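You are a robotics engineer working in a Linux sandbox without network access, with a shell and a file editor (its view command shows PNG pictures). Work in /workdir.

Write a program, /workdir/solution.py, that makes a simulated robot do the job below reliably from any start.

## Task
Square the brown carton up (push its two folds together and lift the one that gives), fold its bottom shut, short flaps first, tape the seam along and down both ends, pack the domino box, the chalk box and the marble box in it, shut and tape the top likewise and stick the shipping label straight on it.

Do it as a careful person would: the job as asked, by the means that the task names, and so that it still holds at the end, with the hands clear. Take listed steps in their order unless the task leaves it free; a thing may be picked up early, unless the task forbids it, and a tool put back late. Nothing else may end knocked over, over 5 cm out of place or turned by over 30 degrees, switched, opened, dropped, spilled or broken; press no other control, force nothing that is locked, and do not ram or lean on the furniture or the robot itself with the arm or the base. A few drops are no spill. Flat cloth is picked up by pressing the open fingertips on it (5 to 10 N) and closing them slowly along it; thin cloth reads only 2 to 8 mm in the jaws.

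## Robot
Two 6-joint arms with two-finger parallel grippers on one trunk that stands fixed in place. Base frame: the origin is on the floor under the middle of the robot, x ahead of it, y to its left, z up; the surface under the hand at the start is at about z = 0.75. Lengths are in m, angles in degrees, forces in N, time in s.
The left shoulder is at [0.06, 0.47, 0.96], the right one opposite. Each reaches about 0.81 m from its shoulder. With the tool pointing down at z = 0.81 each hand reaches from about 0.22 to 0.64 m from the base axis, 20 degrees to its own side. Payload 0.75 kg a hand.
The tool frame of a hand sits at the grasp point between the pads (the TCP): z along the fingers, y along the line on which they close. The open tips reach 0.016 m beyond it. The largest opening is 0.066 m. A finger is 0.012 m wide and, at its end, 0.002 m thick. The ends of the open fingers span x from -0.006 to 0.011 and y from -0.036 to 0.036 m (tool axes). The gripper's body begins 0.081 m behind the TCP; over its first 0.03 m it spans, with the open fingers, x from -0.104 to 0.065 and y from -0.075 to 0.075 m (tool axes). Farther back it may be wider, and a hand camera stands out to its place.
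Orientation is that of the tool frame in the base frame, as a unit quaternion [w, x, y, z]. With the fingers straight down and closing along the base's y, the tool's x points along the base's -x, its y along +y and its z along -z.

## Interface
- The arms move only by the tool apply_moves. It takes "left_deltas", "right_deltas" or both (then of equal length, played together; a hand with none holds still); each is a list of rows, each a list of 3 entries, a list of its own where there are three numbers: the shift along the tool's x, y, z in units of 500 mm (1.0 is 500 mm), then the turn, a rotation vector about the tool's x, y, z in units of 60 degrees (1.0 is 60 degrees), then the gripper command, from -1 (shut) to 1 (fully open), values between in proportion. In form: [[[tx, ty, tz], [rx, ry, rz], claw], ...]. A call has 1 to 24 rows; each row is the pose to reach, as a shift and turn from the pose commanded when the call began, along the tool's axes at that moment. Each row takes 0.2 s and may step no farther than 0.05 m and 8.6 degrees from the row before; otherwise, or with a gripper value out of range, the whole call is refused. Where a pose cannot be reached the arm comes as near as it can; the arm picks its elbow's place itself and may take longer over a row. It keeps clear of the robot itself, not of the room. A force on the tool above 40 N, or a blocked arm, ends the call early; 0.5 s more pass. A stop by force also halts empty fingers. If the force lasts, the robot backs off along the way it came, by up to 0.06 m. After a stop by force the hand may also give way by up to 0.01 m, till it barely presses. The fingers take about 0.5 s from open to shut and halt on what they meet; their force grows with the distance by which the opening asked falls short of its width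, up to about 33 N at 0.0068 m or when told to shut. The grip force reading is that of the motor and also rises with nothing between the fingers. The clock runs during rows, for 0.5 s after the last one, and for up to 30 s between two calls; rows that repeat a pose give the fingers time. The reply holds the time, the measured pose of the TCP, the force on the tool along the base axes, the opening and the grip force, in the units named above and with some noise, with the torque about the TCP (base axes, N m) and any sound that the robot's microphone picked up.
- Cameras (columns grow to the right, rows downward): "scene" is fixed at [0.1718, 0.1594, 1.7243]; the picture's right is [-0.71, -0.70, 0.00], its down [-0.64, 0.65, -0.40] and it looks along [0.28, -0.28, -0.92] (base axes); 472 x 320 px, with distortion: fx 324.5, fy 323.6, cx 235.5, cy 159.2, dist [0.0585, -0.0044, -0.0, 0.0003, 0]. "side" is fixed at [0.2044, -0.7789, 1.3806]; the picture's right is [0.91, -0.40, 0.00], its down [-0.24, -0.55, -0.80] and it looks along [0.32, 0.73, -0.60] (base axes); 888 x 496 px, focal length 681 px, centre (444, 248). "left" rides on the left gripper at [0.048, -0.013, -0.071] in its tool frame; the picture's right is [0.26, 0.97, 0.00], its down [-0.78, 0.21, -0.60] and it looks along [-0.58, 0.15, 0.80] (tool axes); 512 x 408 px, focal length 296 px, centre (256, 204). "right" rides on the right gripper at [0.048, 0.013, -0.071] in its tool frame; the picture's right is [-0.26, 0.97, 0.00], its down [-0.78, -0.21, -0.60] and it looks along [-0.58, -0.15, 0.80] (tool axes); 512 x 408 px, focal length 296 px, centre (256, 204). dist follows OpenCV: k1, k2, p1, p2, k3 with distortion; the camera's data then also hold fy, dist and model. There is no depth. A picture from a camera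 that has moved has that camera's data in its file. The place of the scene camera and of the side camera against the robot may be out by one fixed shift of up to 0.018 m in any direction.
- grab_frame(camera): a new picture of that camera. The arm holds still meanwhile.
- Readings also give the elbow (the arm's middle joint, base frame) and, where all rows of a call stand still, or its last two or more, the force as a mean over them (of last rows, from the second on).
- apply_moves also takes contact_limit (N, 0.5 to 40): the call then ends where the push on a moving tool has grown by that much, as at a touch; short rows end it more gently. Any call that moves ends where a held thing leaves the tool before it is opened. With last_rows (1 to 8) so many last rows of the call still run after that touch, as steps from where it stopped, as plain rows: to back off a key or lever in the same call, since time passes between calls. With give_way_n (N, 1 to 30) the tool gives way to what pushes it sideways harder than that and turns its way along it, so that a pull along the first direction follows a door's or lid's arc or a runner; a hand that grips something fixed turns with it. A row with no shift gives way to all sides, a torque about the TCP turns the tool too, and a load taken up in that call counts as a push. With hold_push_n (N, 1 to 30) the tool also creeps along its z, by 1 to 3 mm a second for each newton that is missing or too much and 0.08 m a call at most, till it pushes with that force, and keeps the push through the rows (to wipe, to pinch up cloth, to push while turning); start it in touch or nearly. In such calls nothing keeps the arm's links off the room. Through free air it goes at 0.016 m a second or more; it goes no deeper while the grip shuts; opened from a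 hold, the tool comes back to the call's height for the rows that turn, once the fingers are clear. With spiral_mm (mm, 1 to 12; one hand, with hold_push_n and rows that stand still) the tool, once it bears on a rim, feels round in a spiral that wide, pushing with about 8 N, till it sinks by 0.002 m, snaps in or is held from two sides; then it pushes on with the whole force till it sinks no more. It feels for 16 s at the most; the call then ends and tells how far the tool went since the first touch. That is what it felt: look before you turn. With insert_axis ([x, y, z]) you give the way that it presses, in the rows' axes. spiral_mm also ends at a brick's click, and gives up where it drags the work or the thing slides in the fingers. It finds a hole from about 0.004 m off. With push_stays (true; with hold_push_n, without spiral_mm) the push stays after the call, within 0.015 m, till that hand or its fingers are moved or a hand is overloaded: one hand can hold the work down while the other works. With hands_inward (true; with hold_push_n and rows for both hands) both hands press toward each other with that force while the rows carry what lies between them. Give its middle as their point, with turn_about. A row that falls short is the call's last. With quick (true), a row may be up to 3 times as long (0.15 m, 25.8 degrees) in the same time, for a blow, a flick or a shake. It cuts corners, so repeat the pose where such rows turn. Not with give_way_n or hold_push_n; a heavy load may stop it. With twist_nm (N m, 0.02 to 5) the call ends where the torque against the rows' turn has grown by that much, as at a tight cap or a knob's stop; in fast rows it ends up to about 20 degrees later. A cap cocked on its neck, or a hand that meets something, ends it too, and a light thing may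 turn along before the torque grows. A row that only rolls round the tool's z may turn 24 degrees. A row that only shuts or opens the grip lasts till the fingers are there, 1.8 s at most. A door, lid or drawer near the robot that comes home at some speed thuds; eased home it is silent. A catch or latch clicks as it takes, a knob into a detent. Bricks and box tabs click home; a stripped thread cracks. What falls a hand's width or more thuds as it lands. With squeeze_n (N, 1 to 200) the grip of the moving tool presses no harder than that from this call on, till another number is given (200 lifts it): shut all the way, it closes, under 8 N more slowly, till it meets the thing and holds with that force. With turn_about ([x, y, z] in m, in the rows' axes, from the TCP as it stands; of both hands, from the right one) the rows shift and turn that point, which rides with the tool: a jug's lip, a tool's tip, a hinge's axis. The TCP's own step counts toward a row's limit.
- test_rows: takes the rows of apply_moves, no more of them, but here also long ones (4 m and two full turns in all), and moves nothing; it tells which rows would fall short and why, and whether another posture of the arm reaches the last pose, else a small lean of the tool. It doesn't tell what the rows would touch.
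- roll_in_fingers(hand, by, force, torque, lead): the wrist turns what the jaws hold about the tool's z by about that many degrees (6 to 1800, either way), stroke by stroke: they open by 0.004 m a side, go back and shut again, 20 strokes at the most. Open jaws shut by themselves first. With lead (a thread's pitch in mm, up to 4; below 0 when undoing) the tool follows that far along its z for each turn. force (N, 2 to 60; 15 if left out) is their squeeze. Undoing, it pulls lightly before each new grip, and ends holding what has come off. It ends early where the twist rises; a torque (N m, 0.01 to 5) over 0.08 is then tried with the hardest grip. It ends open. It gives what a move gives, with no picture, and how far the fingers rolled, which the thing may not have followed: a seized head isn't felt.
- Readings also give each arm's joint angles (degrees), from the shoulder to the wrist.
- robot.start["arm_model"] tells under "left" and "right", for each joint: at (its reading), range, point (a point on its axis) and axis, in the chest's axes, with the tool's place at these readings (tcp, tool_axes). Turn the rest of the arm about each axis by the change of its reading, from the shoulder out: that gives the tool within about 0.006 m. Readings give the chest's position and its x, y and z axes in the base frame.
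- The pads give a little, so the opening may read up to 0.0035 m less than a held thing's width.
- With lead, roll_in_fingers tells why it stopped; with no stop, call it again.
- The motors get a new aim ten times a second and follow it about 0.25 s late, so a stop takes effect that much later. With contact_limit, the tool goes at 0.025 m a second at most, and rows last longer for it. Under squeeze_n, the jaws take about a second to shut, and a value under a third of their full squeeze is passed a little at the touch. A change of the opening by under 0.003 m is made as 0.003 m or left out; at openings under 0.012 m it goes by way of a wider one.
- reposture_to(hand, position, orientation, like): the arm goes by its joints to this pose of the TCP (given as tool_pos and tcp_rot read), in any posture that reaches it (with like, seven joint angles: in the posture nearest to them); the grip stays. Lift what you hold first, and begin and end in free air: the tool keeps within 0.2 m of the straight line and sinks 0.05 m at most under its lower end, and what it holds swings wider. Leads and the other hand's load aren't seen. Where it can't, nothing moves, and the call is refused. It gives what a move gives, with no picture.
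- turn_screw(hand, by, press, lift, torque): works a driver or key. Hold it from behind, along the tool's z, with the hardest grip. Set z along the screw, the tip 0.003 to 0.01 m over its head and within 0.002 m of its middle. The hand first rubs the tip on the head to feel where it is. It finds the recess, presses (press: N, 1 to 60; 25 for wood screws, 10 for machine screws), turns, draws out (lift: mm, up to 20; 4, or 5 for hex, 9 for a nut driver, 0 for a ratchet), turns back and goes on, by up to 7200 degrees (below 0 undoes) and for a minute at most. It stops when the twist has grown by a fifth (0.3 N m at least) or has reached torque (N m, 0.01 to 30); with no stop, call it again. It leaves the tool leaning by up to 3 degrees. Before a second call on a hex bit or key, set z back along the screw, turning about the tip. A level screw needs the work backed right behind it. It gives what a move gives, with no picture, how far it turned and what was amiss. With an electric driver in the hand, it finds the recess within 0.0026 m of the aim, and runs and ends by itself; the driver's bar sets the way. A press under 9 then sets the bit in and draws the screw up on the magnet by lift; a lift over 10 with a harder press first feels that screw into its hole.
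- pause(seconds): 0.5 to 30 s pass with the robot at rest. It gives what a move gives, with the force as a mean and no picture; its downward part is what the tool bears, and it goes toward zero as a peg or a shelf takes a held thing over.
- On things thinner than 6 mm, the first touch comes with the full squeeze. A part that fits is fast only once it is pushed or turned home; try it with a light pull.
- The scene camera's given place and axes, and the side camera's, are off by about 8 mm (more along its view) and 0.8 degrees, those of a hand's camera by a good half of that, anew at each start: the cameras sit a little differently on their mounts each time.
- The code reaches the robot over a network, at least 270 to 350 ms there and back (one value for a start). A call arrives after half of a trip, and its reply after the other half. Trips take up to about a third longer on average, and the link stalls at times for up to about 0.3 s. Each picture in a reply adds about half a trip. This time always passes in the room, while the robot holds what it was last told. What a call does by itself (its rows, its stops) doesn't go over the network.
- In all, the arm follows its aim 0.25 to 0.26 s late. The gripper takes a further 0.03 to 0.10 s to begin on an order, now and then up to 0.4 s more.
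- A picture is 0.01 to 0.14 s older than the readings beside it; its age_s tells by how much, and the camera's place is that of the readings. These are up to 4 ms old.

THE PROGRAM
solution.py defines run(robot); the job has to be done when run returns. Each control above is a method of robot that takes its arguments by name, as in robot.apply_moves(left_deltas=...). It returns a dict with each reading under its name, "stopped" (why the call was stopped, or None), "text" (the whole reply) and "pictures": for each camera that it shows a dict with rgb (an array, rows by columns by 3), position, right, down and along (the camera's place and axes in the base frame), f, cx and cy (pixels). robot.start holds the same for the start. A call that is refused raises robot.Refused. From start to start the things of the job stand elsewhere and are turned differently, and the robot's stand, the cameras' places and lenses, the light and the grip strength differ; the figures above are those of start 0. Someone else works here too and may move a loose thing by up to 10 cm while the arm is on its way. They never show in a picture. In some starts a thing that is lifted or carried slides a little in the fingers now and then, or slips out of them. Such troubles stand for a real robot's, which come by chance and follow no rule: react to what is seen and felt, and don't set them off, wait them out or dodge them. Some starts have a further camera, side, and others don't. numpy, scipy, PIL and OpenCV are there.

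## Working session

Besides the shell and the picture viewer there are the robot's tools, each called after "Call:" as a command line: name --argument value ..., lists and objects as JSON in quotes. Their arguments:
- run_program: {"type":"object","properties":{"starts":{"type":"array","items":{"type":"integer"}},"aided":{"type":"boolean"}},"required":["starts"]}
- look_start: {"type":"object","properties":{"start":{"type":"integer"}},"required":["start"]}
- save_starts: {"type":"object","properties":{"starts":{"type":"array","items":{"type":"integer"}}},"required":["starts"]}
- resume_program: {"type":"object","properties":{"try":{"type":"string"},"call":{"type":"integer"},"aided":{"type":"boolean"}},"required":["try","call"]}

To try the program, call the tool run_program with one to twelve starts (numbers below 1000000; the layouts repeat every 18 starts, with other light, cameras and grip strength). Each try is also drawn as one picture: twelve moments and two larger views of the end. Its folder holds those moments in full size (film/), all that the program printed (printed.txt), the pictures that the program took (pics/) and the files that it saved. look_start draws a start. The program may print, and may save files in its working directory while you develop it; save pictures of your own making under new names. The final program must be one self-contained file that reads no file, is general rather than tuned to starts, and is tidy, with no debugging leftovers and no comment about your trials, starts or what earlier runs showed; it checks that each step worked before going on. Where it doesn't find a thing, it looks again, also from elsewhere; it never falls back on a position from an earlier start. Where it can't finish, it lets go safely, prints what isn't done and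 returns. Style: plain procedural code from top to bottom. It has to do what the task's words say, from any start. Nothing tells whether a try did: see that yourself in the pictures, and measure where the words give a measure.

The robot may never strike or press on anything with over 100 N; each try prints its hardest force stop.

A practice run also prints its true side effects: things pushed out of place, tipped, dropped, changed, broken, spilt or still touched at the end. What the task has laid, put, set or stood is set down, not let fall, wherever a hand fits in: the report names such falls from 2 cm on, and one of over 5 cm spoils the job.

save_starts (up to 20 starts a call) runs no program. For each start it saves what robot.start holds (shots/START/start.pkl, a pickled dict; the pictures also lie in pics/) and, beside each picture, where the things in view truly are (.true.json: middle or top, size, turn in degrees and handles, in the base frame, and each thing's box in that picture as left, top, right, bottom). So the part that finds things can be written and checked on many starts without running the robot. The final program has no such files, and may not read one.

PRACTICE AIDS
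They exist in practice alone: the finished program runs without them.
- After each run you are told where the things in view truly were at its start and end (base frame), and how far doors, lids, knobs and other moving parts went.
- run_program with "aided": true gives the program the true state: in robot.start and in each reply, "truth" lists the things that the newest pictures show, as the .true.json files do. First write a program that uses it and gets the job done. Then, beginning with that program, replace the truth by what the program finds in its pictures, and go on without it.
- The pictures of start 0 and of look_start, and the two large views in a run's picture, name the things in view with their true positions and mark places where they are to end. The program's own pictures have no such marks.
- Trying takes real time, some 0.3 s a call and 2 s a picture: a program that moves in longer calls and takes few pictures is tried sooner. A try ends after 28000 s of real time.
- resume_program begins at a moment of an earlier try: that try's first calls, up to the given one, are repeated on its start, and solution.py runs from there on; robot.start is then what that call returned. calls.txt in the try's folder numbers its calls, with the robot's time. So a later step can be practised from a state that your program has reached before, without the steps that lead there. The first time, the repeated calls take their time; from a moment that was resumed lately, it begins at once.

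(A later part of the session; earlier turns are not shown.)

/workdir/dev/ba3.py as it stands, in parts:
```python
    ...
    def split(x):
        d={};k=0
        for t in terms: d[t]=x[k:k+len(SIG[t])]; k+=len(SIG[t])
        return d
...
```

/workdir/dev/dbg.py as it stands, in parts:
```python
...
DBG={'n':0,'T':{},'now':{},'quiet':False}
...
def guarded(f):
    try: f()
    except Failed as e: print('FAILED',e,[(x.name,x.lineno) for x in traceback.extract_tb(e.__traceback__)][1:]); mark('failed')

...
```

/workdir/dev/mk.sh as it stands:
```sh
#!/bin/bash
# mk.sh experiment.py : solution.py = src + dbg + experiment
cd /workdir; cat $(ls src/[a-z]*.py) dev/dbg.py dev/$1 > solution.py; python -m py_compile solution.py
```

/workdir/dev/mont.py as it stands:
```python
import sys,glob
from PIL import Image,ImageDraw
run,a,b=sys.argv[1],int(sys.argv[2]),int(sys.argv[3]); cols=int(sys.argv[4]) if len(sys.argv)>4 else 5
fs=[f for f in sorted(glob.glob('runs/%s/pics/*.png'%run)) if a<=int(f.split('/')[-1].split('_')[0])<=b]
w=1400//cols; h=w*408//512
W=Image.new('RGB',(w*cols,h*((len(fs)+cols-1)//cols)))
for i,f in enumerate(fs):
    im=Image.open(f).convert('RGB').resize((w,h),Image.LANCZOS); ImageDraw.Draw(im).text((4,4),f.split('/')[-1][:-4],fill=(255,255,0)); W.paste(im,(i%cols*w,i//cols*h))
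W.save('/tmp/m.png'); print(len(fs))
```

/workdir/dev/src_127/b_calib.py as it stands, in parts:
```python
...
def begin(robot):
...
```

Call:
run_program --starts '[357,370,383,396,409,422]'

```text
start 357: the program ran to its end; ended at 1382 s after 602 calls; force stops 0; side effects: none; picture: runs/127_start357/film.png
truly, at the start (base frame, m): domino box middle [0.3, 0.219, 0.773], turned -93.0 degrees; brown carton inside top [0.364, -0.011, 0.828], turned -105.0 degrees; chalk box middle [0.39, 0.194, 0.77], turned -86.0 degrees; marble box middle [0.395, 0.304, 0.778], turned -82.0 degrees; shipping label middle [0.515, 0.219, 0.831], turned -90.0 degrees; label feeder middle [0.541, 0.219, 0.793], turned -90.0 degrees; black packing board middle [0.415, 0.254, 0.753], turned -90.0 degrees; brown carton back wall middle [0.368, -0.168, 0.761], turned to 178.0 degrees (shut 90.0, open 0.0); brown carton back bottom flap middle [0.282, -0.144, 0.761], turned to 0.0 degrees (shut 90.0, open 0.0); brown carton front bottom flap middle [0.322, 0.0, 0.752], turned to 0.0 degrees (shut 90.0, open 0.0); brown carton left bottom flap middle [0.335, 0.033, 0.758], turned to 0.0 degrees (shut 90.0, open 0.0); brown carton left wall middle [0.417, 0.011, 0.758], turned to 2.0 degrees (shut 90.0, open 0.0); brown carton back top flap middle [0.453, -0.191, 0.761], turned to 0.0 degrees (shut 90.0, open 0.0); brown carton front top flap middle [0.493, -0.047, 0.752], turned to 0.0 degrees (shut 90.0, open 0.0); brown carton left top flap middle [0.498, -0.012, 0.758], turned to 0.0 degrees (shut 90.0, open 0.0); carton leaflet middle [0.712, -0.101, 0.883], turned -91.0 degrees
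truly, at the end (base frame, m): brown carton middle [0.37, -0.229, 0.802], turned 158.0 degrees; domino box middle [0.369, -0.144, 0.774], turned -22.0 degrees; brown carton inside top [0.399, -0.158, 0.758], turned 158.0 degrees; chalk box middle [0.367, -0.143, 0.805], turned -21.0 degrees; marble box middle [0.468, -0.187, 0.78], turned -112.0 degrees; shipping label middle [0.41, -0.126, 0.855], turned -110.0 degrees; brown carton front top flap middle [0.385, -0.194, 0.853], turned to 90.3 degrees (shut 90.0, open 0.0); brown carton right top flap middle [0.33, -0.129, 0.849], turned to 90.0 degrees (shut 90.0, open 0.0); red tape gun middle [0.442, -0.468, 0.785], turned 7.0 degrees; brown carton left top flap middle [0.466, -0.186, 0.849], turned to 90.0 degrees (shut 90.0, open 0.0); black packing board middle [0.415, 0.254, 0.753], turned -90.0 degrees; green side board middle [0.431, -0.482, 0.753], turned -93.0 degrees; brown carton back top flap middle [0.412, -0.121, 0.853], turned to 90.3 degrees (shut 90.0, open 0.0); brown carton right wall middle [0.294, -0.115, 0.802], turned to 89.1 degrees (shut 90.0, open 0.0); brown carton front bottom flap middle [0.385, -0.194, 0.752], turned to 90.0 degrees (shut 90.0, open 0.0); brown carton left wall middle [0.502, -0.199, 0.802], turned to 89.1 degrees (shut 90.0, open 0.0)
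truly, parts that move: brown carton back wall turns from 90 (shut) to 0 (open) degrees: 178 at the start, 45 to 178 on the way, 90.9 at the end; brown carton back bottom flap turns from 90 (shut) to 0 (open) degrees: 0 at the start, -1.5 to 90.3 on the way, 90 at the end; brown carton front bottom flap turns from 90 (shut) to 0 (open) degrees: 0 at the start, -1.5 to 90.3 on the way, 90 at the end; brown carton left bottom flap turns from 90 (shut) to 0 (open) degrees: 0 at the start, 0 to 110.8 on the way, 89.7 at the end; brown carton left wall turns from 90 (shut) to 0 (open) degrees: 2 at the start, 2 to 135 on the way, 89.1 at the end; brown carton back top flap turns from 90 (shut) to 0 (open) degrees: 0 at the start, -53.7 to 90.3 on the way, 90.3 at the end; brown carton front top flap turns from 90 (shut) to 0 (open) degrees: 0 at the start, -65.4 to 90.3 on the way, 90.3 at the end; brown carton left top flap turns from 90 (shut) to 0 (open) degrees: 0 at the start, 0 to 104.6 on the way, 90 at the end
The carton is packed, taped and labelled.

start 370: the program ran to its end; ended at 95 s after 47 calls; force stops 0; side effects: none; picture: runs/127_start370/film.png
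truly, at the start (base frame, m): brown carton middle [0.448, -0.08, 0.752], turned -108.0 degrees; domino box middle [0.368, 0.176, 0.773], turned -87.0 degrees; brown carton inside top [0.406, -0.067, 0.828], turned -108.0 degrees; chalk box middle [0.46, 0.16, 0.77], turned -80.0 degrees; marble box middle [0.454, 0.27, 0.778], turned -76.0 degrees; shipping label middle [0.582, 0.197, 0.831], turned -84.0 degrees; brown carton front bottom flap middle [0.364, -0.053, 0.752], turned to 0.0 degrees (shut 90.0, open 0.0); brown carton left bottom flap middle [0.378, -0.021, 0.758], turned to 0.0 degrees (shut 90.0, open 0.0); brown carton back bottom flap middle [0.319, -0.196, 0.761], turned to 0.0 degrees (shut 90.0, open 0.0); brown carton left wall middle [0.459, -0.047, 0.758], turned to 2.0 degrees (shut 90.0, open 0.0); brown carton back wall middle [0.403, -0.223, 0.761], turned to 178.0 degrees (shut 90.0, open 0.0); brown carton right bottom flap middle [0.312, -0.231, 0.754], turned to -0.0 degrees (shut 90.0, open 0.0); brown carton right wall middle [0.393, -0.257, 0.754], turned to 2.0 degrees (shut 90.0, open 0.0); brown carton front top flap middle [0.533, -0.107, 0.752], turned to 0.0 degrees (shut 90.0, open 0.0); brown carton left top flap middle [0.54, -0.072, 0.758], turned to 0.0 degrees (shut 90.0, open 0.0); brown carton back top flap middle [0.488, -0.25, 0.761], turned to 0.0 degrees (shut 90.0, open 0.0)
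truly, at the end (base frame, m): domino box middle [0.368, 0.176, 0.773], turned -87.0 degrees; brown carton inside top [0.406, -0.067, 0.828], turned -108.0 degrees; chalk box middle [0.46, 0.16, 0.77], turned -80.0 degrees; marble box middle [0.454, 0.27, 0.778], turned -76.0 degrees; shipping label middle [0.582, 0.197, 0.831], turned -84.0 degrees; brown carton right bottom flap middle [0.312, -0.231, 0.754], turned to -0.0 degrees (shut 90.0, open 0.0); brown carton right wall middle [0.393, -0.257, 0.754], turned to 2.0 degrees (shut 90.0, open 0.0); brown carton back bottom flap middle [0.319, -0.196, 0.761], turned to 0.0 degrees (shut 90.0, open 0.0); brown carton back wall middle [0.403, -0.223, 0.761], turned to 178.0 degrees (shut 90.0, open 0.0); brown carton right top flap middle [0.474, -0.282, 0.754], turned to -0.0 degrees (shut 90.0, open 0.0); red tape gun middle [0.474, -0.493, 0.785], turned 13.0 degrees; brown carton back top flap middle [0.488, -0.25, 0.761], turned to 0.0 degrees (shut 90.0, open 0.0); green side board middle [0.476, -0.507, 0.753], turned -87.0 degrees; black packing board middle [0.479, 0.222, 0.753], turned -84.0 degrees; brown carton front bottom flap middle [0.364, -0.053, 0.752], turned to 0.0 degrees (shut 90.0, open 0.0); label feeder middle [0.607, 0.2, 0.793], turned -84.0 degrees
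truly, parts that move: brown carton front bottom flap turns from 90 (shut) to 0 (open) degrees: 0 at the start, 0 to 0 on the way, 0 at the end; brown carton left bottom flap turns from 90 (shut) to 0 (open) degrees: 0 at the start, 0 to 0 on the way, 0 at the end; brown carton back bottom flap turns from 90 (shut) to 0 (open) degrees: 0 at the start, 0 to 0 on the way, 0 at the end; brown carton left wall turns from 90 (shut) to 0 (open) degrees: 2 at the start, 2 to 2 on the way, 2 at the end; brown carton back wall turns from 90 (shut) to 0 (open) degrees: 178 at the start, 178 to 178 on the way, 178 at the end; brown carton right bottom flap turns from 90 (shut) to 0 (open) degrees: -0 at the start, -0 to -0 on the way, -0 at the end; brown carton right wall turns from 90 (shut) to 0 (open) degrees: 2 at the start, 2 to 2 on the way, 2 at the end; brown carton front top flap turns from 90 (shut) to 0 (open) degrees: 0 at the start, 0 to 0 on the way, 0 at the end
Not done: finding the things; squaring the carton up; shutting and taping the bottom; packing the boxes; shutting and taping the top; sticking the label on. Reason: the carton was not found.

start 383: the program ran to its end; ended at 1376 s after 629 calls; force stops 0; side effects: none; picture: runs/127_start383/film.png
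truly, at the start (base frame, m): brown carton middle [0.494, -0.171, 0.752], turned -60.0 degrees; domino box middle [0.432, 0.07, 0.773], turned -87.0 degrees; brown carton inside top [0.455, -0.193, 0.828], turned -60.0 degrees; chalk box middle [0.524, 0.055, 0.77], turned -80.0 degrees; marble box middle [0.517, 0.165, 0.778], turned -76.0 degrees; shipping label middle [0.645, 0.093, 0.831], turned -84.0 degrees; brown carton left bottom flap middle [0.403, -0.183, 0.758], turned to 0.0 degrees (shut 90.0, open 0.0); brown carton front bottom flap middle [0.417, -0.215, 0.752], turned to 0.0 degrees (shut 90.0, open 0.0); brown carton left wall middle [0.477, -0.14, 0.758], turned to 2.0 degrees (shut 90.0, open 0.0); brown carton left top flap middle [0.55, -0.098, 0.758], turned to 0.0 degrees (shut 90.0, open 0.0); brown carton front top flap middle [0.571, -0.126, 0.752], turned to 0.0 degrees (shut 90.0, open 0.0); brown carton back bottom flap middle [0.492, -0.345, 0.761], turned to 0.0 degrees (shut 90.0, open 0.0)
truly, at the end (base frame, m): brown carton middle [0.386, -0.237, 0.802], turned 154.0 degrees; domino box middle [0.389, -0.151, 0.774], turned -26.0 degrees; brown carton inside top [0.42, -0.168, 0.758], turned 154.0 degrees; chalk box middle [0.388, -0.152, 0.805], turned 154.0 degrees; marble box middle [0.483, -0.202, 0.78], turned -117.0 degrees; shipping label middle [0.43, -0.137, 0.855], turned -114.0 degrees; brown carton front top flap middle [0.403, -0.203, 0.853], turned to 90.2 degrees (shut 90.0, open 0.0); brown carton right top flap middle [0.353, -0.134, 0.849], turned to 89.9 degrees (shut 90.0, open 0.0); brown carton left top flap middle [0.484, -0.201, 0.849], turned to 89.9 degrees (shut 90.0, open 0.0); brown carton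 back top flap middle [0.434, -0.132, 0.853], turned to 90.2 degrees (shut 90.0, open 0.0); brown carton right wall middle [0.318, -0.117, 0.802], turned to 88.4 degrees (shut 90.0, open 0.0); brown carton front bottom flap middle [0.403, -0.203, 0.752], turned to 90.0 degrees (shut 90.0, open 0.0); brown carton left wall middle [0.518, -0.217, 0.802], turned to 88.4 degrees (shut 90.0, open 0.0); brown carton left bottom flap middle [0.484, -0.201, 0.755], turned to 89.7 degrees (shut 90.0, open 0.0); brown carton back wall middle [0.451, -0.098, 0.802], turned to 91.6 degrees (shut 90.0, open 0.0); brown carton back bottom flap middle [0.434, -0.132, 0.752], turned to 90.0 degrees (shut 90.0, open 0.0)
truly, parts that move: brown carton left bottom flap turns from 90 (shut) to 0 (open) degrees: 0 at the start, 0 to 103.2 on the way, 89.7 at the end; brown carton front bottom flap turns from 90 (shut) to 0 (open) degrees: 0 at the start, -0.9 to 90.3 on the way, 90 at the end; brown carton left wall turns from 90 (shut) to 0 (open) degrees: 2 at the start, 2 to 135 on the way, 88.4 at the end; brown carton left top flap turns from 90 (shut) to 0 (open) degrees: 0 at the start, -0.2 to 102.3 on the way, 89.9 at the end; brown carton front top flap turns from 90 (shut) to 0 (open) degrees: 0 at the start, -65.5 to 90.3 on the way, 90.2 at the end; brown carton back bottom flap turns from 90 (shut) to 0 (open) degrees: 0 at the start, -1.5 to 90.3 on the way, 90 at the end; brown carton back wall turns from 90 (shut) to 0 (open) degrees: 178 at the start, 45 to 178 on the way, 91.6 at the end; brown carton back top flap turns from 90 (shut) to 0 (open) degrees: 0 at the start, -53.3 to 90.3 on the way, 90.2 at the end
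The carton is packed, taped and labelled.

start 396: the program ran to its end; ended at 1309 s after 592 calls; force stops 0; side effects: none; picture: runs/127_start396/film.png
truly, at the start (base frame, m): domino box middle [0.322, 0.154, 0.773], turned -97.0 degrees; brown carton inside top [0.402, -0.085, 0.828], turned -120.0 degrees; chalk box middle [0.41, 0.123, 0.77], turned -90.0 degrees; marble box middle [0.423, 0.232, 0.778], turned -86.0 degrees; shipping label middle [0.537, 0.139, 0.831], turned -94.0 degrees; brown carton back bottom flap middle [0.289, -0.193, 0.761], turned to 0.0 degrees (shut 90.0, open 0.0); brown carton back wall middle [0.366, -0.237, 0.761], turned to 178.0 degrees (shut 90.0, open 0.0); brown carton right bottom flap middle [0.275, -0.226, 0.754], turned to -0.0 degrees (shut 90.0, open 0.0); brown carton front bottom flap middle [0.363, -0.063, 0.752], turned to 0.0 degrees (shut 90.0, open 0.0); brown carton left bottom flap middle [0.384, -0.035, 0.758], turned to 0.0 degrees (shut 90.0, open 0.0); brown carton right wall middle [0.348, -0.268, 0.754], turned to 2.0 degrees (shut 90.0, open 0.0); brown carton left wall middle [0.458, -0.077, 0.758], turned to 2.0 degrees (shut 90.0, open 0.0); brown carton back top flap middle [0.443, -0.282, 0.761], turned to 0.0 degrees (shut 90.0, open 0.0); brown carton right top flap middle [0.422, -0.31, 0.754], turned to -0.0 degrees (shut 90.0, open 0.0); brown carton front top flap middle [0.517, -0.151, 0.752], turned to 0.0 degrees (shut 90.0, open 0.0); brown carton left top flap middle [0.531, -0.119, 0.758], turned to 0.0 degrees (shut 90.0, open 0.0)
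truly, at the end (base frame, m): brown carton middle [0.369, -0.232, 0.802], turned 153.0 degrees; domino box middle [0.37, -0.148, 0.774], turned 153.0 degrees; brown carton inside top [0.403, -0.164, 0.758], turned 153.0 degrees; chalk box middle [0.366, -0.145, 0.805], turned -26.0 degrees; shipping label middle [0.411, -0.134, 0.855], turned -115.0 degrees; brown carton front top flap middle [0.386, -0.198, 0.853], turned to 90.2 degrees (shut 90.0, open 0.0); brown carton right top flap middle [0.335, -0.128, 0.849], turned to 89.9 degrees (shut 90.0, open 0.0); brown carton left top flap middle [0.466, -0.196, 0.849], turned to 89.9 degrees (shut 90.0, open 0.0); brown carton back top flap middle [0.415, -0.126, 0.853], turned to 90.2 degrees (shut 90.0, open 0.0); red tape gun middle [0.417, -0.518, 0.785], turned 12.0 degrees; brown carton front bottom flap middle [0.386, -0.198, 0.752], turned to 90.0 degrees (shut 90.0, open 0.0); brown carton right wall middle [0.3, -0.112, 0.802], turned to 87.7 degrees (shut 90.0, open 0.0); brown carton left wall middle [0.501, -0.212, 0.802], turned to 87.7 degrees (shut 90.0, open 0.0); green side board middle [0.414, -0.54, 0.753], turned -90.0 degrees; brown carton right bottom flap middle [0.335, -0.128, 0.755], turned to 89.7 degrees (shut 90.0, open 0.0); brown carton left bottom flap middle [0.466, -0.196, 0.755], turned to 89.7 degrees (shut 90.0, open 0.0)
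truly, parts that move: brown carton back bottom flap turns from 90 (shut) to 0 (open) degrees: 0 at the start, -1.5 to 90.3 on the way, 90 at the end; brown carton back wall turns from 90 (shut) to 0 (open) degrees: 178 at the start, 45 to 178 on the way, 92.3 at the end; brown carton right bottom flap turns from 90 (shut) to 0 (open) degrees: -0 at the start, -0 to 104 on the way, 89.7 at the end; brown carton front bottom flap turns from 90 (shut) to 0 (open) degrees: 0 at the start, -1.5 to 90.3 on the way, 90 at the end; brown carton left bottom flap turns from 90 (shut) to 0 (open) degrees: 0 at the start, 0 to 104.5 on the way, 89.7 at the end; brown carton right wall turns from 90 (shut) to 0 (open) degrees: 2 at the start, 2 to 135 on the way, 87.7 at the end; brown carton left wall turns from 90 (shut) to 0 (open) degrees: 2 at the start, 2 to 135 on the way, 87.7 at the end; brown carton back top flap turns from 90 (shut) to 0 (open) degrees: 0 at the start, -56.9 to 90.3 on the way, 90.2 at the end
The carton is packed, taped and labelled.

start 409: the program ran to its end; ended at 1369 s after 634 calls; force stops 0; side effects: none; picture: runs/127_start409/film.png
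truly, at the start (base frame, m): brown carton middle [0.401, -0.146, 0.752], turned -75.0 degrees; domino box middle [0.317, 0.08, 0.773], turned -92.0 degrees; brown carton inside top [0.358, -0.157, 0.828], turned -75.0 degrees; chalk box middle [0.407, 0.057, 0.77], turned -85.0 degrees; marble box middle [0.409, 0.168, 0.778], turned -81.0 degrees; shipping label middle [0.532, 0.086, 0.831], turned -89.0 degrees; brown carton left wall middle [0.392, -0.112, 0.758], turned to 2.0 degrees (shut 90.0, open 0.0); brown carton front bottom flap middle [0.315, -0.168, 0.752], turned to 0.0 degrees (shut 90.0, open 0.0); brown carton left bottom flap middle [0.31, -0.133, 0.758], turned to 0.0 degrees (shut 90.0, open 0.0); brown carton back wall middle [0.438, -0.291, 0.761], turned to 178.0 degrees (shut 90.0, open 0.0); brown carton back bottom flap middle [0.352, -0.313, 0.761], turned to 0.0 degrees (shut 90.0, open 0.0); brown carton left top flap middle [0.474, -0.091, 0.758], turned to 0.0 degrees (shut 90.0, open 0.0); brown carton front top flap middle [0.487, -0.124, 0.752], turned to 0.0 degrees (shut 90.0, open 0.0); brown carton right wall middle [0.447, -0.325, 0.754], turned to 2.0 degrees (shut 90.0, open 0.0); brown carton right bottom flap middle [0.365, -0.346, 0.754], turned to -0.0 degrees (shut 90.0, open 0.0); brown carton back top flap middle [0.524, -0.269, 0.761], turned to 0.0 degrees (shut 90.0, open 0.0)
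truly, at the end (base frame, m): brown carton middle [0.43, -0.221, 0.802], turned 176.0 degrees; domino box middle [0.413, -0.154, 0.774], turned -12.0 degrees; brown carton inside top [0.435, -0.144, 0.758], turned 176.0 degrees; chalk box middle [0.399, -0.154, 0.805], turned 168.0 degrees; marble box middle [0.509, -0.183, 0.78], turned 82.0 degrees; shipping label middle [0.532, 0.086, 0.831], turned -89.0 degrees; brown carton front top flap middle [0.433, -0.183, 0.853], turned to 90.1 degrees (shut 90.0, open 0.0); brown carton right top flap middle [0.36, -0.138, 0.849], turned to 89.9 degrees (shut 90.0, open 0.0); brown carton right wall middle [0.322, -0.136, 0.802], turned to 88.5 degrees (shut 90.0, open 0.0); brown carton back top flap middle [0.434, -0.105, 0.853], turned to 90.2 degrees (shut 90.0, open 0.0); brown carton front bottom flap middle [0.433, -0.183, 0.752], turned to 90.0 degrees (shut 90.0, open 0.0); brown carton right bottom flap middle [0.36, -0.138, 0.755], turned to 89.7 degrees (shut 90.0, open 0.0); brown carton left top flap middle [0.507, -0.15, 0.849], turned to 89.9 degrees (shut 90.0, open 0.0); green side board middle [0.427, -0.608, 0.753], turned -88.0 degrees; black packing board middle [0.431, 0.118, 0.753], turned -89.0 degrees; brown carton back wall middle [0.437, -0.067, 0.802], turned to 91.5 degrees (shut 90.0, open 0.0)
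truly, parts that move: brown carton left wall turns from 90 (shut) to 0 (open) degrees: 2 at the start, 2 to 135 on the way, 88.5 at the end; brown carton front bottom flap turns from 90 (shut) to 0 (open) degrees: 0 at the start, -1.5 to 90.3 on the way, 90 at the end; brown carton left bottom flap turns from 90 (shut) to 0 (open) degrees: 0 at the start, 0 to 110.7 on the way, 89.7 at the end; brown carton back wall turns from 90 (shut) to 0 (open) degrees: 178 at the start, 45 to 178 on the way, 91.5 at the end; brown carton back bottom flap turns from 90 (shut) to 0 (open) degrees: 0 at the start, -2.1 to 90.4 on the way, 90 at the end; brown carton left top flap turns from 90 (shut) to 0 (open) degrees: 0 at the start, -1.3 to 105.4 on the way, 89.9 at the end; brown carton front top flap turns from 90 (shut) to 0 (open) degrees: 0 at the start, -66.1 to 90.3 on the way, 90.1 at the end; brown carton right wall turns from 90 (shut) to 0 (open) degrees: 2 at the start, 2 to 135 on the way, 88.5 at the end
Not done: shutting and taping the top; sticking the label on. Reason: the right hand cannot reach [ 0.373 -0.622  0.798].

start 422: the program ran to its end; ended at 1328 s after 624 calls; force stops 0; side effects: none; picture: runs/127_start422/film.png
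truly, at the start (base frame, m): brown carton middle [0.486, -0.041, 0.752], turned -107.0 degrees; domino box middle [0.37, 0.245, 0.773], turned -92.0 degrees; brown carton inside top [0.444, -0.028, 0.828], turned -107.0 degrees; chalk box middle [0.46, 0.221, 0.77], turned -85.0 degrees; marble box middle [0.464, 0.331, 0.778], turned -81.0 degrees; shipping label middle [0.585, 0.247, 0.831], turned -89.0 degrees; black packing board middle [0.485, 0.281, 0.753], turned -89.0 degrees; brown carton front bottom flap middle [0.401, -0.015, 0.752], turned to 0.0 degrees (shut 90.0, open 0.0); brown carton back bottom flap middle [0.357, -0.158, 0.761], turned to 0.0 degrees (shut 90.0, open 0.0); brown carton left bottom flap middle [0.415, 0.018, 0.758], turned to 0.0 degrees (shut 90.0, open 0.0); brown carton right bottom flap middle [0.351, -0.193, 0.754], turned to -0.0 degrees (shut 90.0, open 0.0); brown carton back wall middle [0.442, -0.184, 0.761], turned to 178.0 degrees (shut 90.0, open 0.0); brown carton left wall middle [0.497, -0.007, 0.758], turned to 2.0 degrees (shut 90.0, open 0.0); label feeder middle [0.611, 0.247, 0.793], turned -89.0 degrees; brown carton right wall middle [0.432, -0.218, 0.754], turned to 2.0 degrees (shut 90.0, open 0.0); brown carton front top flap middle [0.571, -0.067, 0.752], turned to 0.0 degrees (shut 90.0, open 0.0)
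truly, at the end (base frame, m): brown carton middle [0.433, -0.1, 0.802], turned -27.0 degrees; domino box middle [0.37, -0.154, 0.774], turned 154.0 degrees; brown carton inside top [0.397, -0.168, 0.758], turned -27.0 degrees; chalk box middle [0.366, -0.152, 0.805], turned -26.0 degrees; marble box middle [0.46, -0.2, 0.78], turned 154.0 degrees; shipping label middle [0.412, -0.14, 0.855], turned -117.0 degrees; brown carton back top flap middle [0.384, -0.205, 0.853], turned to 90.2 degrees (shut 90.0, open 0.0); brown carton back wall middle [0.366, -0.239, 0.802], turned to 91.7 degrees (shut 90.0, open 0.0); brown carton left top flap middle [0.334, -0.135, 0.849], turned to 89.9 degrees (shut 90.0, open 0.0); brown carton right top flap middle [0.464, -0.204, 0.849], turned to 89.9 degrees (shut 90.0, open 0.0); brown carton front top flap middle [0.415, -0.134, 0.853], turned to 90.2 degrees (shut 90.0, open 0.0); red tape gun middle [0.475, -0.438, 0.785], turned 9.0 degrees; brown carton back bottom flap middle [0.384, -0.205, 0.752], turned to 90.0 degrees (shut 90.0, open 0.0); brown carton left wall middle [0.3, -0.118, 0.802], turned to 88.3 degrees (shut 90.0, open 0.0); green side board middle [0.471, -0.462, 0.753], turned -91.0 degrees; brown carton right wall middle [0.499, -0.22, 0.802], turned to 88.3 degrees (shut 90.0, open 0.0)
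truly, parts that move: brown carton front bottom flap turns from 90 (shut) to 0 (open) degrees: 0 at the start, -1.5 to 90.3 on the way, 90 at the end; brown carton back bottom flap turns from 90 (shut) to 0 (open) degrees: 0 at the start, -1.7 to 90.3 on the way, 90 at the end; brown carton left bottom flap turns from 90 (shut) to 0 (open) degrees: 0 at the start, 0 to 103.8 on the way, 89.7 at the end; brown carton right bottom flap turns from 90 (shut) to 0 (open) degrees: -0 at the start, -0 to 110.4 on the way, 89.7 at the end; brown carton back wall turns from 90 (shut) to 0 (open) degrees: 178 at the start, 48 to 178 on the way, 91.7 at the end; brown carton left wall turns from 90 (shut) to 0 (open) degrees: 2 at the start, 2 to 132 on the way, 88.3 at the end; brown carton right wall turns from 90 (shut) to 0 (open) degrees: 2 at the start, 2 to 132 on the way, 88.3 at the end; brown carton front top flap turns from 90 (shut) to 0 (open) degrees: 0 at the start, -56.3 to 90.3 on the way, 90.2 at the end
The carton is packed, taped and labelled.
```

```bash
cd /workdir; mkdir -p dev/keep; cp -r runs/127_start370/pics dev/keep/p370; cp -r runs/127_start409/pics dev/keep/p409; python dev/mont.py 127_start370 0 100 6; sed -n 75,190p src/b_calib.py
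```

```text
24


def texture_spots(shot, pitch=0.0012):
    """Spots of texture in a picture: their pixels, how they look from straight above, and their rough places."""
    grid = np.dstack(np.meshgrid(np.arange(0.2, 0.9, pitch), np.arange(0.6, -0.7, -pitch), [S['table'] + 0.01]))
    pixels = project(shot, grid).astype(np.float32)
    free = cv2.remap(free_view(shot), pixels, None, cv2.INTER_NEAREST) * (np.linalg.norm(grid - shot['p'], axis=-1) < 0.62)
    left, top, width, height = cv2.boundingRect(free)
    grid, pixels, free = (image[top:top + height, left:left + width] for image in (grid, pixels, free))
    grey = cv2.remap(shot['rgb'].astype(np.float32).mean(2), pixels, None, cv2.INTER_CUBIC)
    fine = grey - cv2.GaussianBlur(grey, (0, 0), 8)
    even = np.clip(128 + 50 * fine / np.sqrt(cv2.GaussianBlur(fine ** 2, (0, 0), 8) + 16), 0, 255).astype(np.uint8)
    sift = cv2.SIFT_create(contrastThreshold=0.02)
    keys = sorted({key.pt: key for key in sift.detect(even, free)}.values(), key=lambda key: -key.response)[:1500]
    for key in keys:
        key.angle = 0
    keys, words = sift.compute(even, keys)
    spots = grid[0, 0] + (np.array([key.pt for key in keys]) - 0.25) @ [X, -Y] * pitch
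    return project(shot, spots), np.sqrt(words / words.sum(1, keepdims=True)), spots


def feature_tracks(shots):
    """Spots of texture seen in three or more pictures: picture index, spot index, pixel, first guess of the spots."""
    found, group = [texture_spots(shot) for shot in shots], {}
    for i, (pa, wa, sa) in enumerate(found):
        for j, (pb, wb, sb) in enumerate(found[:i]):
            unlike = np.sqrt(np.maximum(2 - 2 * wa @ wb.T, 0)) + (cdist(sa, sb) > 0.13)
            pairs, two = np.c_[np.arange(len(pa)), unlike.argmin(1)], np.partition(unlike, 1, axis=1)
            pairs = pairs[(two[:, 0] < 0.8 * np.minimum(two[:, 1], 0.8)) & (unlike.argmin(0)[pairs[:, 1]] == pairs[:, 0])]
            if len(pairs) < 12:
                continue
            _, good = cv2.findEssentialMat((pa[pairs[:, 0]] - shots[i]['c']) / shots[i]['f'],
                                           (pb[pairs[:, 1]] - shots[j]['c']) / shots[j]['f'],
                                           np.eye(3), cv2.RANSAC, 0.999, 1 / shots[i]['f'])
            if good is not None and (good > 0).sum() >= 12:
                for a, b in pairs[good.ravel() > 0]:
                    joined = group.get((i, a), {(i, a)}) | group.get((j, b), {(j, b)})
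                    group.update({member: joined for member in joined})
    tracks = sorted({tuple(sorted(t)) for t in group.values() if len(t) >= 3 and len({i for i, _ in t}) == len(t)})
    check(len(tracks) >= 40, 'the table shows too little texture to calibrate the arms')
    return (np.array([i for t in tracks for i, _ in t]), np.array([n for n, t in enumerate(tracks) for _ in t]),
            np.array([found[i][0][k] for t in tracks for i, k in t]),
            np.array([np.median([found[i][2][k] for i, k in t], axis=0) for t in tracks]))


def corrected(hand, x):
    """Joint offsets and camera mount of one hand out of the vector of both hands' corrections."""
    x = x[:12] if hand == 'left' else x[12:]
    return x[:6], (S[hand]['mount'][0] + x[6:9] / 1000, S[hand]['mount'][1] @ turn(x[9:]))


def adjust(shots, tracks):
    """Bundle adjustment of the joint offsets, the camera mounts and the spots."""
    view, spot, pixels, first = tracks
    spread = np.array([2, 1, 1, 4, 2, 4, 5, 5, 5, 0.5, 0.5, 0.5] * 2)
    centre, focal = np.array([s['c'] for s in shots])[view], np.array([s['f'] for s in shots])[view, None]

    def misses(x, spots):
        fixes = {hand: corrected(hand, x) for hand in HANDS}
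        places = [camera_pose(s['hand'], s['q'] + fixes[s['hand']][0], fixes[s['hand']][1]) for s in shots]
        local = np.einsum('nij,ni->nj', np.array([R for _, R in places])[view],
                          spots[spot] - np.array([p for p, _ in places])[view])
        return centre + focal * local[:, :2] / local[:, 2:] - pixels

    x, spots = np.zeros(24), first.copy()
    for k in range(24):
        r = misses(x, spots)
        weight = 2 / np.sqrt(1 + (r ** 2).sum(1) / max(0.7, 30 * 0.75 ** k) ** 2)[:, None, None]
        Jx = np.stack([(misses(x + d, spots) - r) / 1e-4 for d in np.eye(24) * 1e-4], -1) * weight
        Js = np.stack([(misses(x, spots + d) - r) / 1e-6 for d in np.eye(3) * 1e-6], -1) * weight
        hold = 1 / (0.03 if k < 6 else 0.2) ** 2
        D, B, g = np.tile(np.eye(3) * hold, (len(spots), 1, 1)), np.zeros((len(spots), 3, 24)), (spots - first) * hold
        np.add.at(D, spot, np.einsum('nki,nkj->nij', Js, Js))
        np.add.at(B, spot, np.einsum('nki,nkj->nij', Js, Jx))
        np.add.at(g, spot, np.einsum('nki,nk->ni', Js, r * weight[..., 0]))
        D = np.linalg.inv(D)
        A = np.einsum('nki,nkj->ij', Jx, Jx) + np.diag(spread ** -2) - np.einsum('nki,nkj->ij', B, D @ B)
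        step = -np.linalg.solve(A, np.einsum('nki,nk->i', Jx, r * weight[..., 0]) + x / spread ** 2
                                - np.einsum('nki,nk->i', D @ B, g))
        x = x + step
        spots = spots - np.einsum('nij,nj->ni', D, g + B @ step)
    check(np.median(np.linalg.norm(misses(x, spots), axis=1)) < 1.2, 'the pictures do not agree, so the arms are not calibrated')
    return x


def calibrate():
    """Look at the table from many sides and work out the true joint angles and camera places."""
    shots, lags = [], {hand: [] for hand in HANDS}
    for k in range(len(SURVEY['left'])):
        play({hand: joint_track(hand, [np.array(SURVEY[hand][k], float)], 1.0, 0.04) for hand in HANDS})
        call('pause', seconds=0.5)
        for hand in HANDS:
            arm = S[hand]
            lags[hand].append((trailing(hand, arm['aim'], arm['way']) - trailing(hand, arm['aim'], 0 * arm['way']),
                               arm['aim'] - joints(hand)))
            shots.append(picture(hand))
    x = adjust(shots, feature_tracks(shots))
    for hand in HANDS:
        arm = S[hand]
        given, short = np.moveaxis(np.array(lags[hand]), 1, 0)
        arm['friction'] = 1 + (given * short).sum(0) / ((given ** 2).sum(0) + 0.4)
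        arm['offset'], arm['mount'] = corrected(hand, x)
        arm['aim'] = arm['aim'] + arm['offset']
        arm['gain'] = colour_gain([shot for shot in shots if shot['hand'] == hand])
    shots = [situated(dict(shot, rgb=balanced(shot['hand'], shot['rgb']))) for shot in shots]
    for shot in shots[-2:]:
        S[shot['hand']]['view'] = dict(f=shot['f'], c=shot['c'], free=free_view(dict(shot, masks=shot['masks'][:2])))
    return shots
```

View /tmp/m.png

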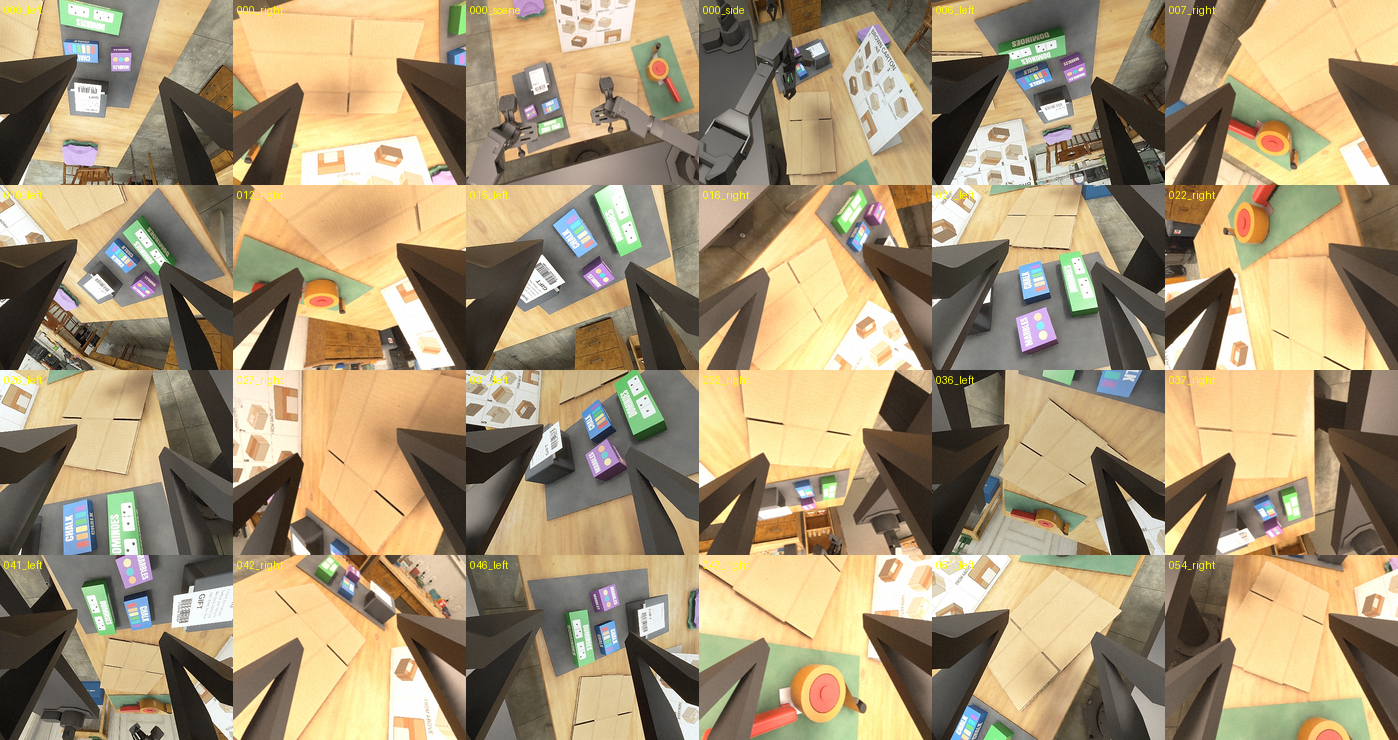

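```bash
cd /workdir; ls runs/127_start409/pics/*.png | sed 's/.*\///' | awk -F_ '$1>480' | tr '\n' ' '; python dev/mont.py 127_start409 500 900 7; tail -5 runs/127_start409/calls.txt
```

```text
481_right.png 489_left.png 500_right.png 503_left.png 506_right.png 508_right.png 511_right.png 514_right.png 517_right.png 521_left.png 523_right.png 527_left.png 530_right.png 540_left.png 543_right.png 587_right.png 591_right.png 603_right.png 606_left.png 623_right.png 627_left.png 19
630 1358.6 s apply_moves
631 1361.0 s apply_moves
632 1363.7 s apply_moves
633 1365.4 s reposture_to
634 1368.6 s apply_moves
```

View /tmp/m.png

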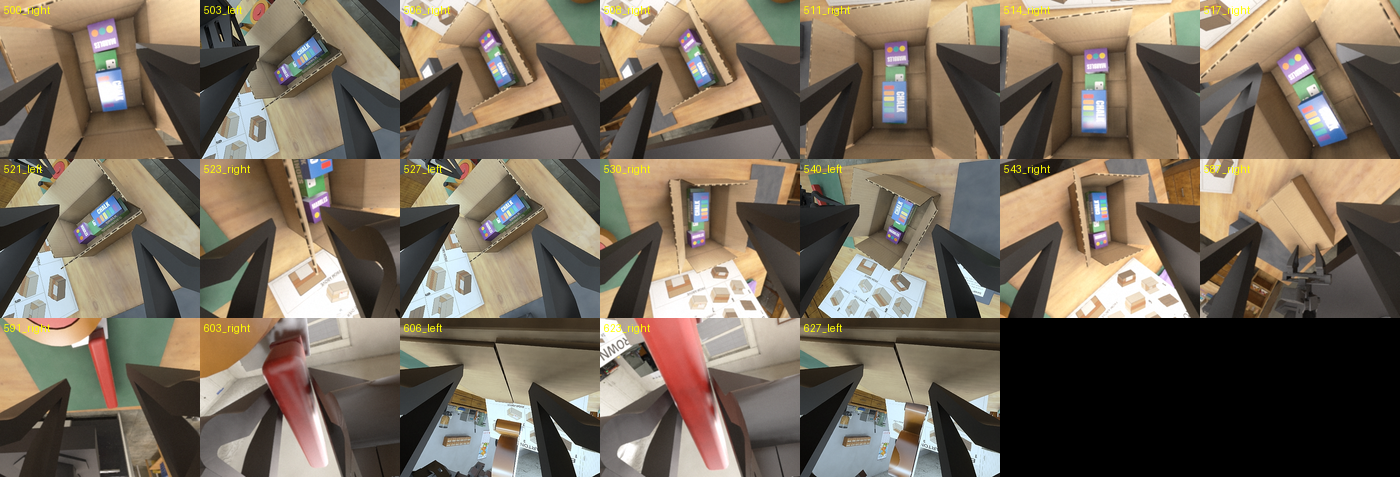

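```bash
cd /workdir; python dev/mont.py 127_start409 600 900 2; sed -n 575,634p runs/127_start409/calls.txt | awk '{printf "%s:%s:%s ",$1,$2,substr($4,1,5)}'
```

```text
4
575:1229.4:apply 576:1233.8:apply 577:1235.9:apply 578:1237.9:apply 579:1240.3:apply 580:1243.8:apply 581:1245.0:apply 582:1246.2:apply 583:1247.7:apply 584:1251.9:apply 585:1254.6:apply 586:1257.2:apply 587:1262.4:apply 588:1264.6:apply 589:1266.4:apply 590:1268.4:apply 591:1270.0:apply 592:1271.8:apply 593:1273.8:apply 594:1277.4:apply 595:1280.0:apply 596:1282.3:apply 597:1283.9:apply 598:1285.5:apply 599:1286.5:apply 600:1288.5:apply 601:1293.0:apply 602:1295.0:apply 603:1296.8:apply 604:1298.8:apply 605:1299.8:apply 606:1302.1:apply 607:1306.5:apply 608:1308.5:apply 609:1310.3:apply 610:1312.3:apply 611:1313.3:apply 612:1315.5:apply 613:1321.0:apply 614:1323.4:apply 615:1325.0:apply 616:1327.2:apply 617:1328.5:apply 618:1329.5:repos 619:1330.5:repos 620:1331.7:apply 621:1337.3:apply 622:1338.8:apply 623:1340.4:apply 624:1342.8:apply 625:1346.6:apply 626:1351.7:apply 627:1352.7:repos 628:1353.7:repos 629:1357.5:apply 630:1358.6:apply 631:1361.0:apply 632:1363.7:apply 633:1365.4:repos 634:1368.6:apply 
```

View /tmp/m.png

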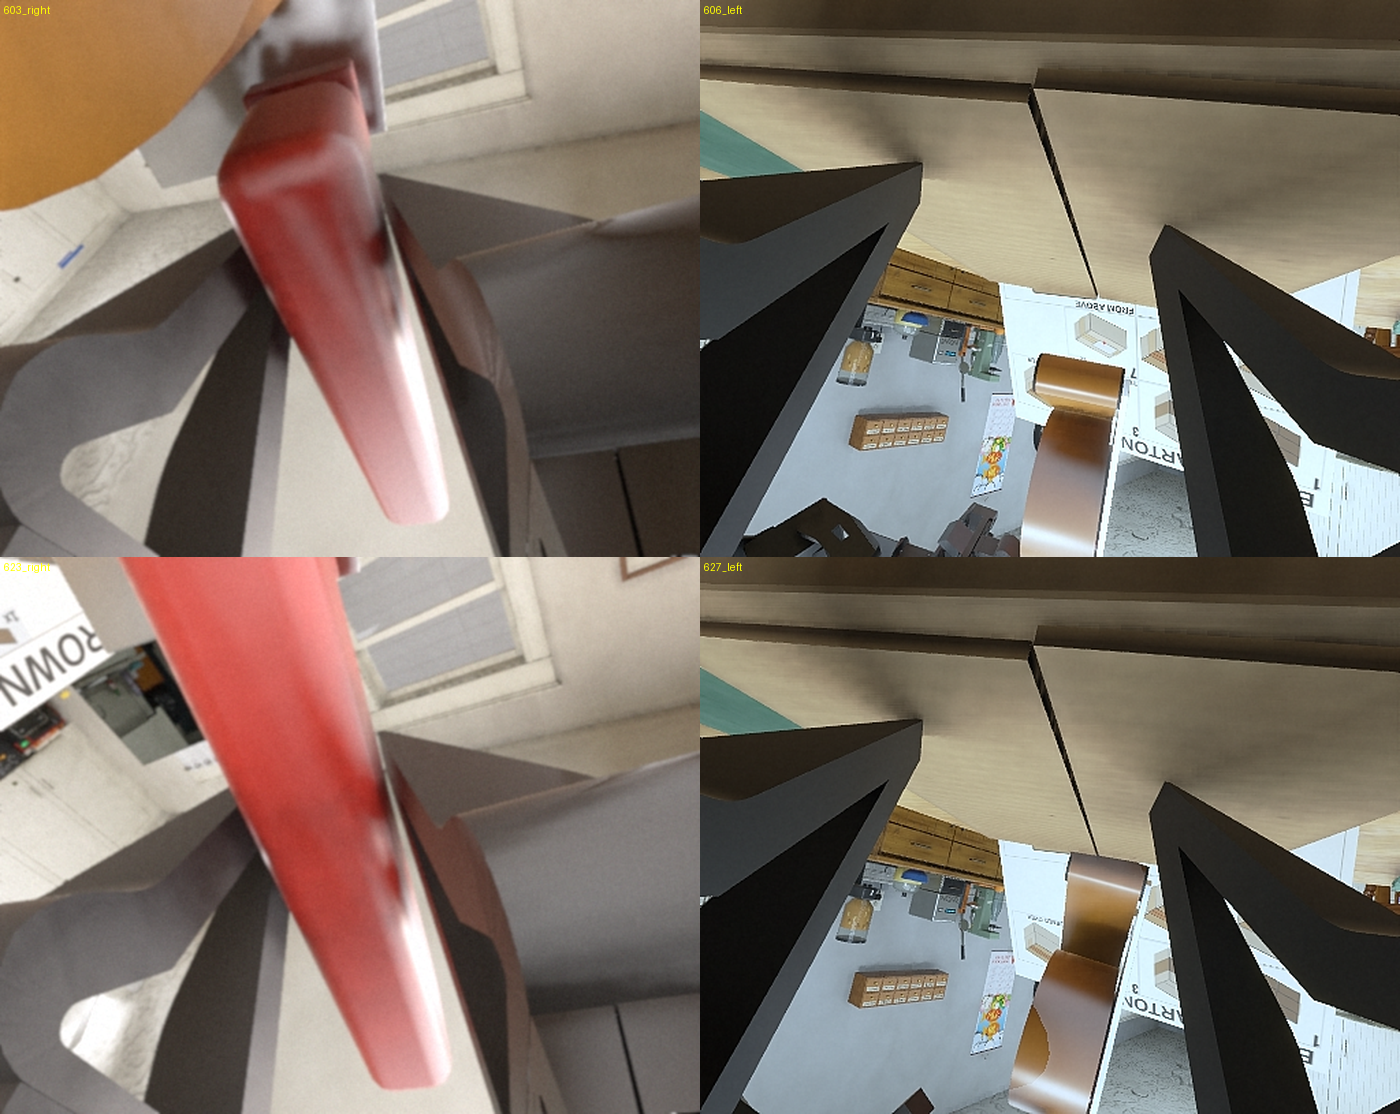

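View /workdir/runs/127_start409/film.png

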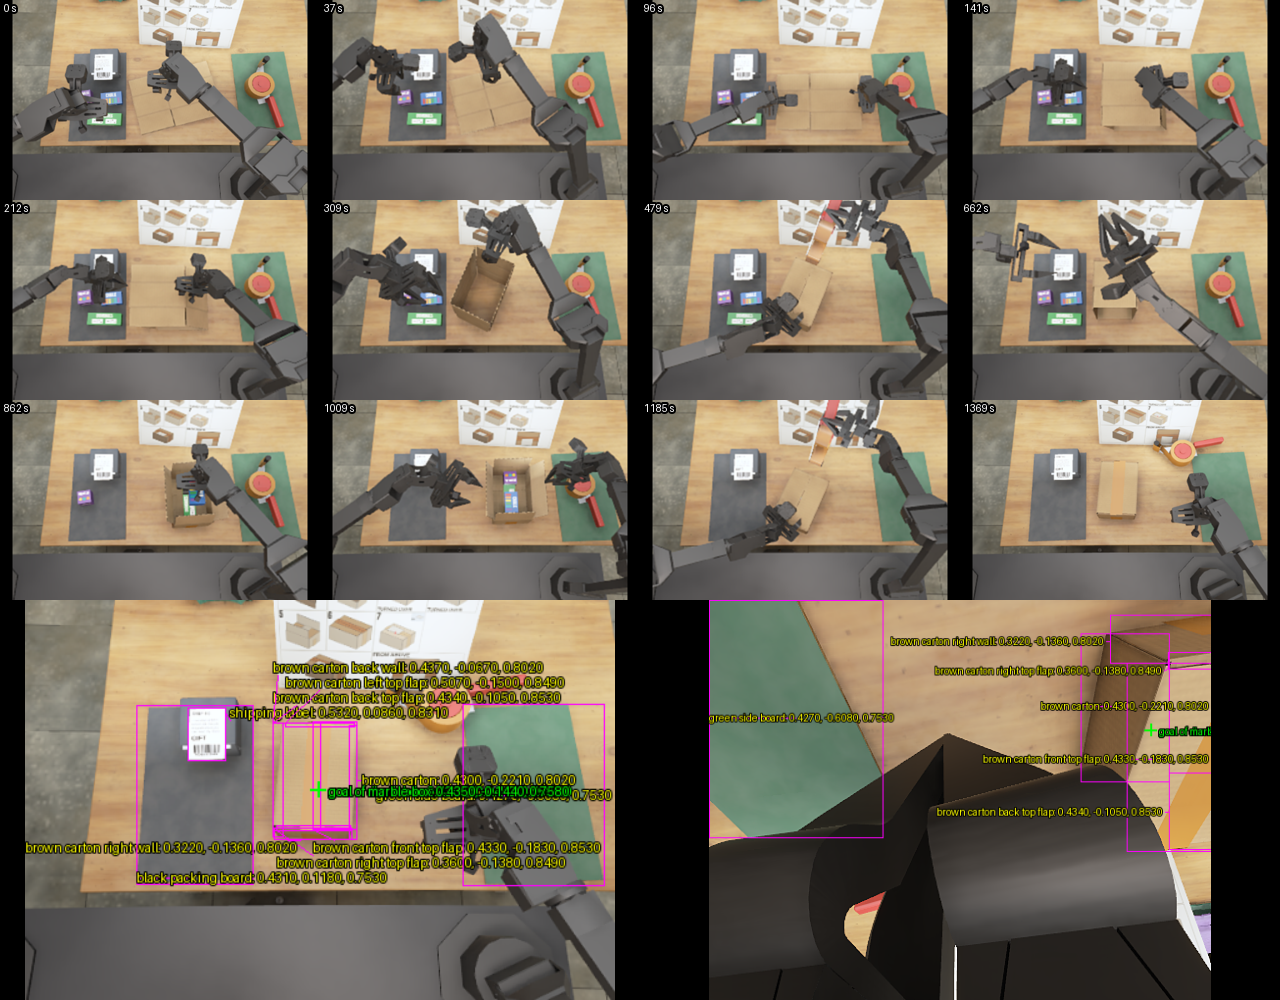

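```bash
cd /workdir; cat dev/e84.py | tail -25; cat dev/full.py > dev/e85.py; cat >> dev/e85.py <<'E'
def run(robot):
    begin(robot); DBG['quiet']=True; guarded(survey)
E
bash dev/mk.sh e85.py; python - <<'E'
import re
L=[l.split() for l in open('/workdir/runs/127_start409/calls.txt')]
print(' '.join('%s:%s:%s'%(l[0],l[1],l[3][:4]) for l in L[525:576]))
E
```

```text
    print('DONE')
logged('shove_clear',lambda r,n:(S['things'][n],DBG['now'].get(n,{}).get('centre')))
logged('slide_flat',lambda r,g:'%s %s'%(np.round(g[:4],3),cstate()))
logged('roll_tape',lambda r,a,b,p:'%s %s %s %s'%(np.round(A(*b[:2])*1000),r is not None and round(norm(r),1),S['heard'],gtext()))
logged('see_roller',lambda r:'%s %s'%(np.round(S['roller'],3),gtext()))
def part():
    x=S['things']['carton']; x[:2]=(.388,-.142); x[YAW]=-23.6; S['aside']=0
    call('pause',seconds=0.5)
    for h in HANDS: sync(h)
    S['left']['grip']=-1.0
    see_gun(); print(gtext(), S['right']['point'])
    set_on('left', pressing(0,.06,pose('left')[1]))
    print(roll_tape((-0.025, TOP, -18), (END - 0.028, TOP, -35), -Z * 7.5), S['aside'])
    cut_tape(); print(S['aside'])
    lift_off('left', Z * 0.1 + seam()[2] * 0.1); park('left')
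    g=pickle.load(open('/workdir/runs/123_start279/state_survey1.pkl','rb'))[0]['things']['gun']
    op=(0,30); S['right']['weight']
    put_gun_back(g,op,[inverse('right',*tipping(g,*op)[-1][:2],near=GUN_WAY[0]),*GUN_WAY])
    print(taped())
_rt=roll_to
def roll_to(*a):
    _rt(*a); print(round(a[0],3),S['heard'],gtext())
def run(robot):
    resume(robot,'123_start279','take_gun1'); DBG['quiet']=True
    guarded(part)
526:1125.0:appl 527:1126.3:appl 528:1127.7:appl 529:1129.1:appl 530:1131.5:appl 531:1135.1:appl 532:1136.4:paus 533:1136.7:grab 534:1143.0:appl 535:1147.0:appl 536:1148.3:paus 537:1148.6:grab 538:1150.2:appl 539:1152.4:appl 540:1154.2:appl 541:1158.5:appl 542:1160.7:appl 543:1166.3:appl 544:1170.8:appl 545:1172.4:repo 546:1175.1:appl 547:1177.7:appl 548:1179.0:paus 549:1179.3:grab 550:1181.8:appl 551:1183.1:paus 552:1183.4:grab 553:1185.1:appl 554:1187.3:appl 555:1190.4:appl 556:1192.8:appl 557:1193.8:appl 558:1195.7:appl 559:1199.7:appl 560:1202.1:appl 561:1203.1:appl 562:1205.3:appl 563:1209.4:appl 564:1211.8:appl 565:1213.2:appl 566:1216.4:appl 567:1217.7:paus 568:1218.0:grab 569:1220.8:appl 570:1223.4:appl 571:1224.7:paus 572:1225.0:grab 573:1226.6:appl 574:1228.2:appl 575:1229.4:appl 576:1233.8:appl
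```

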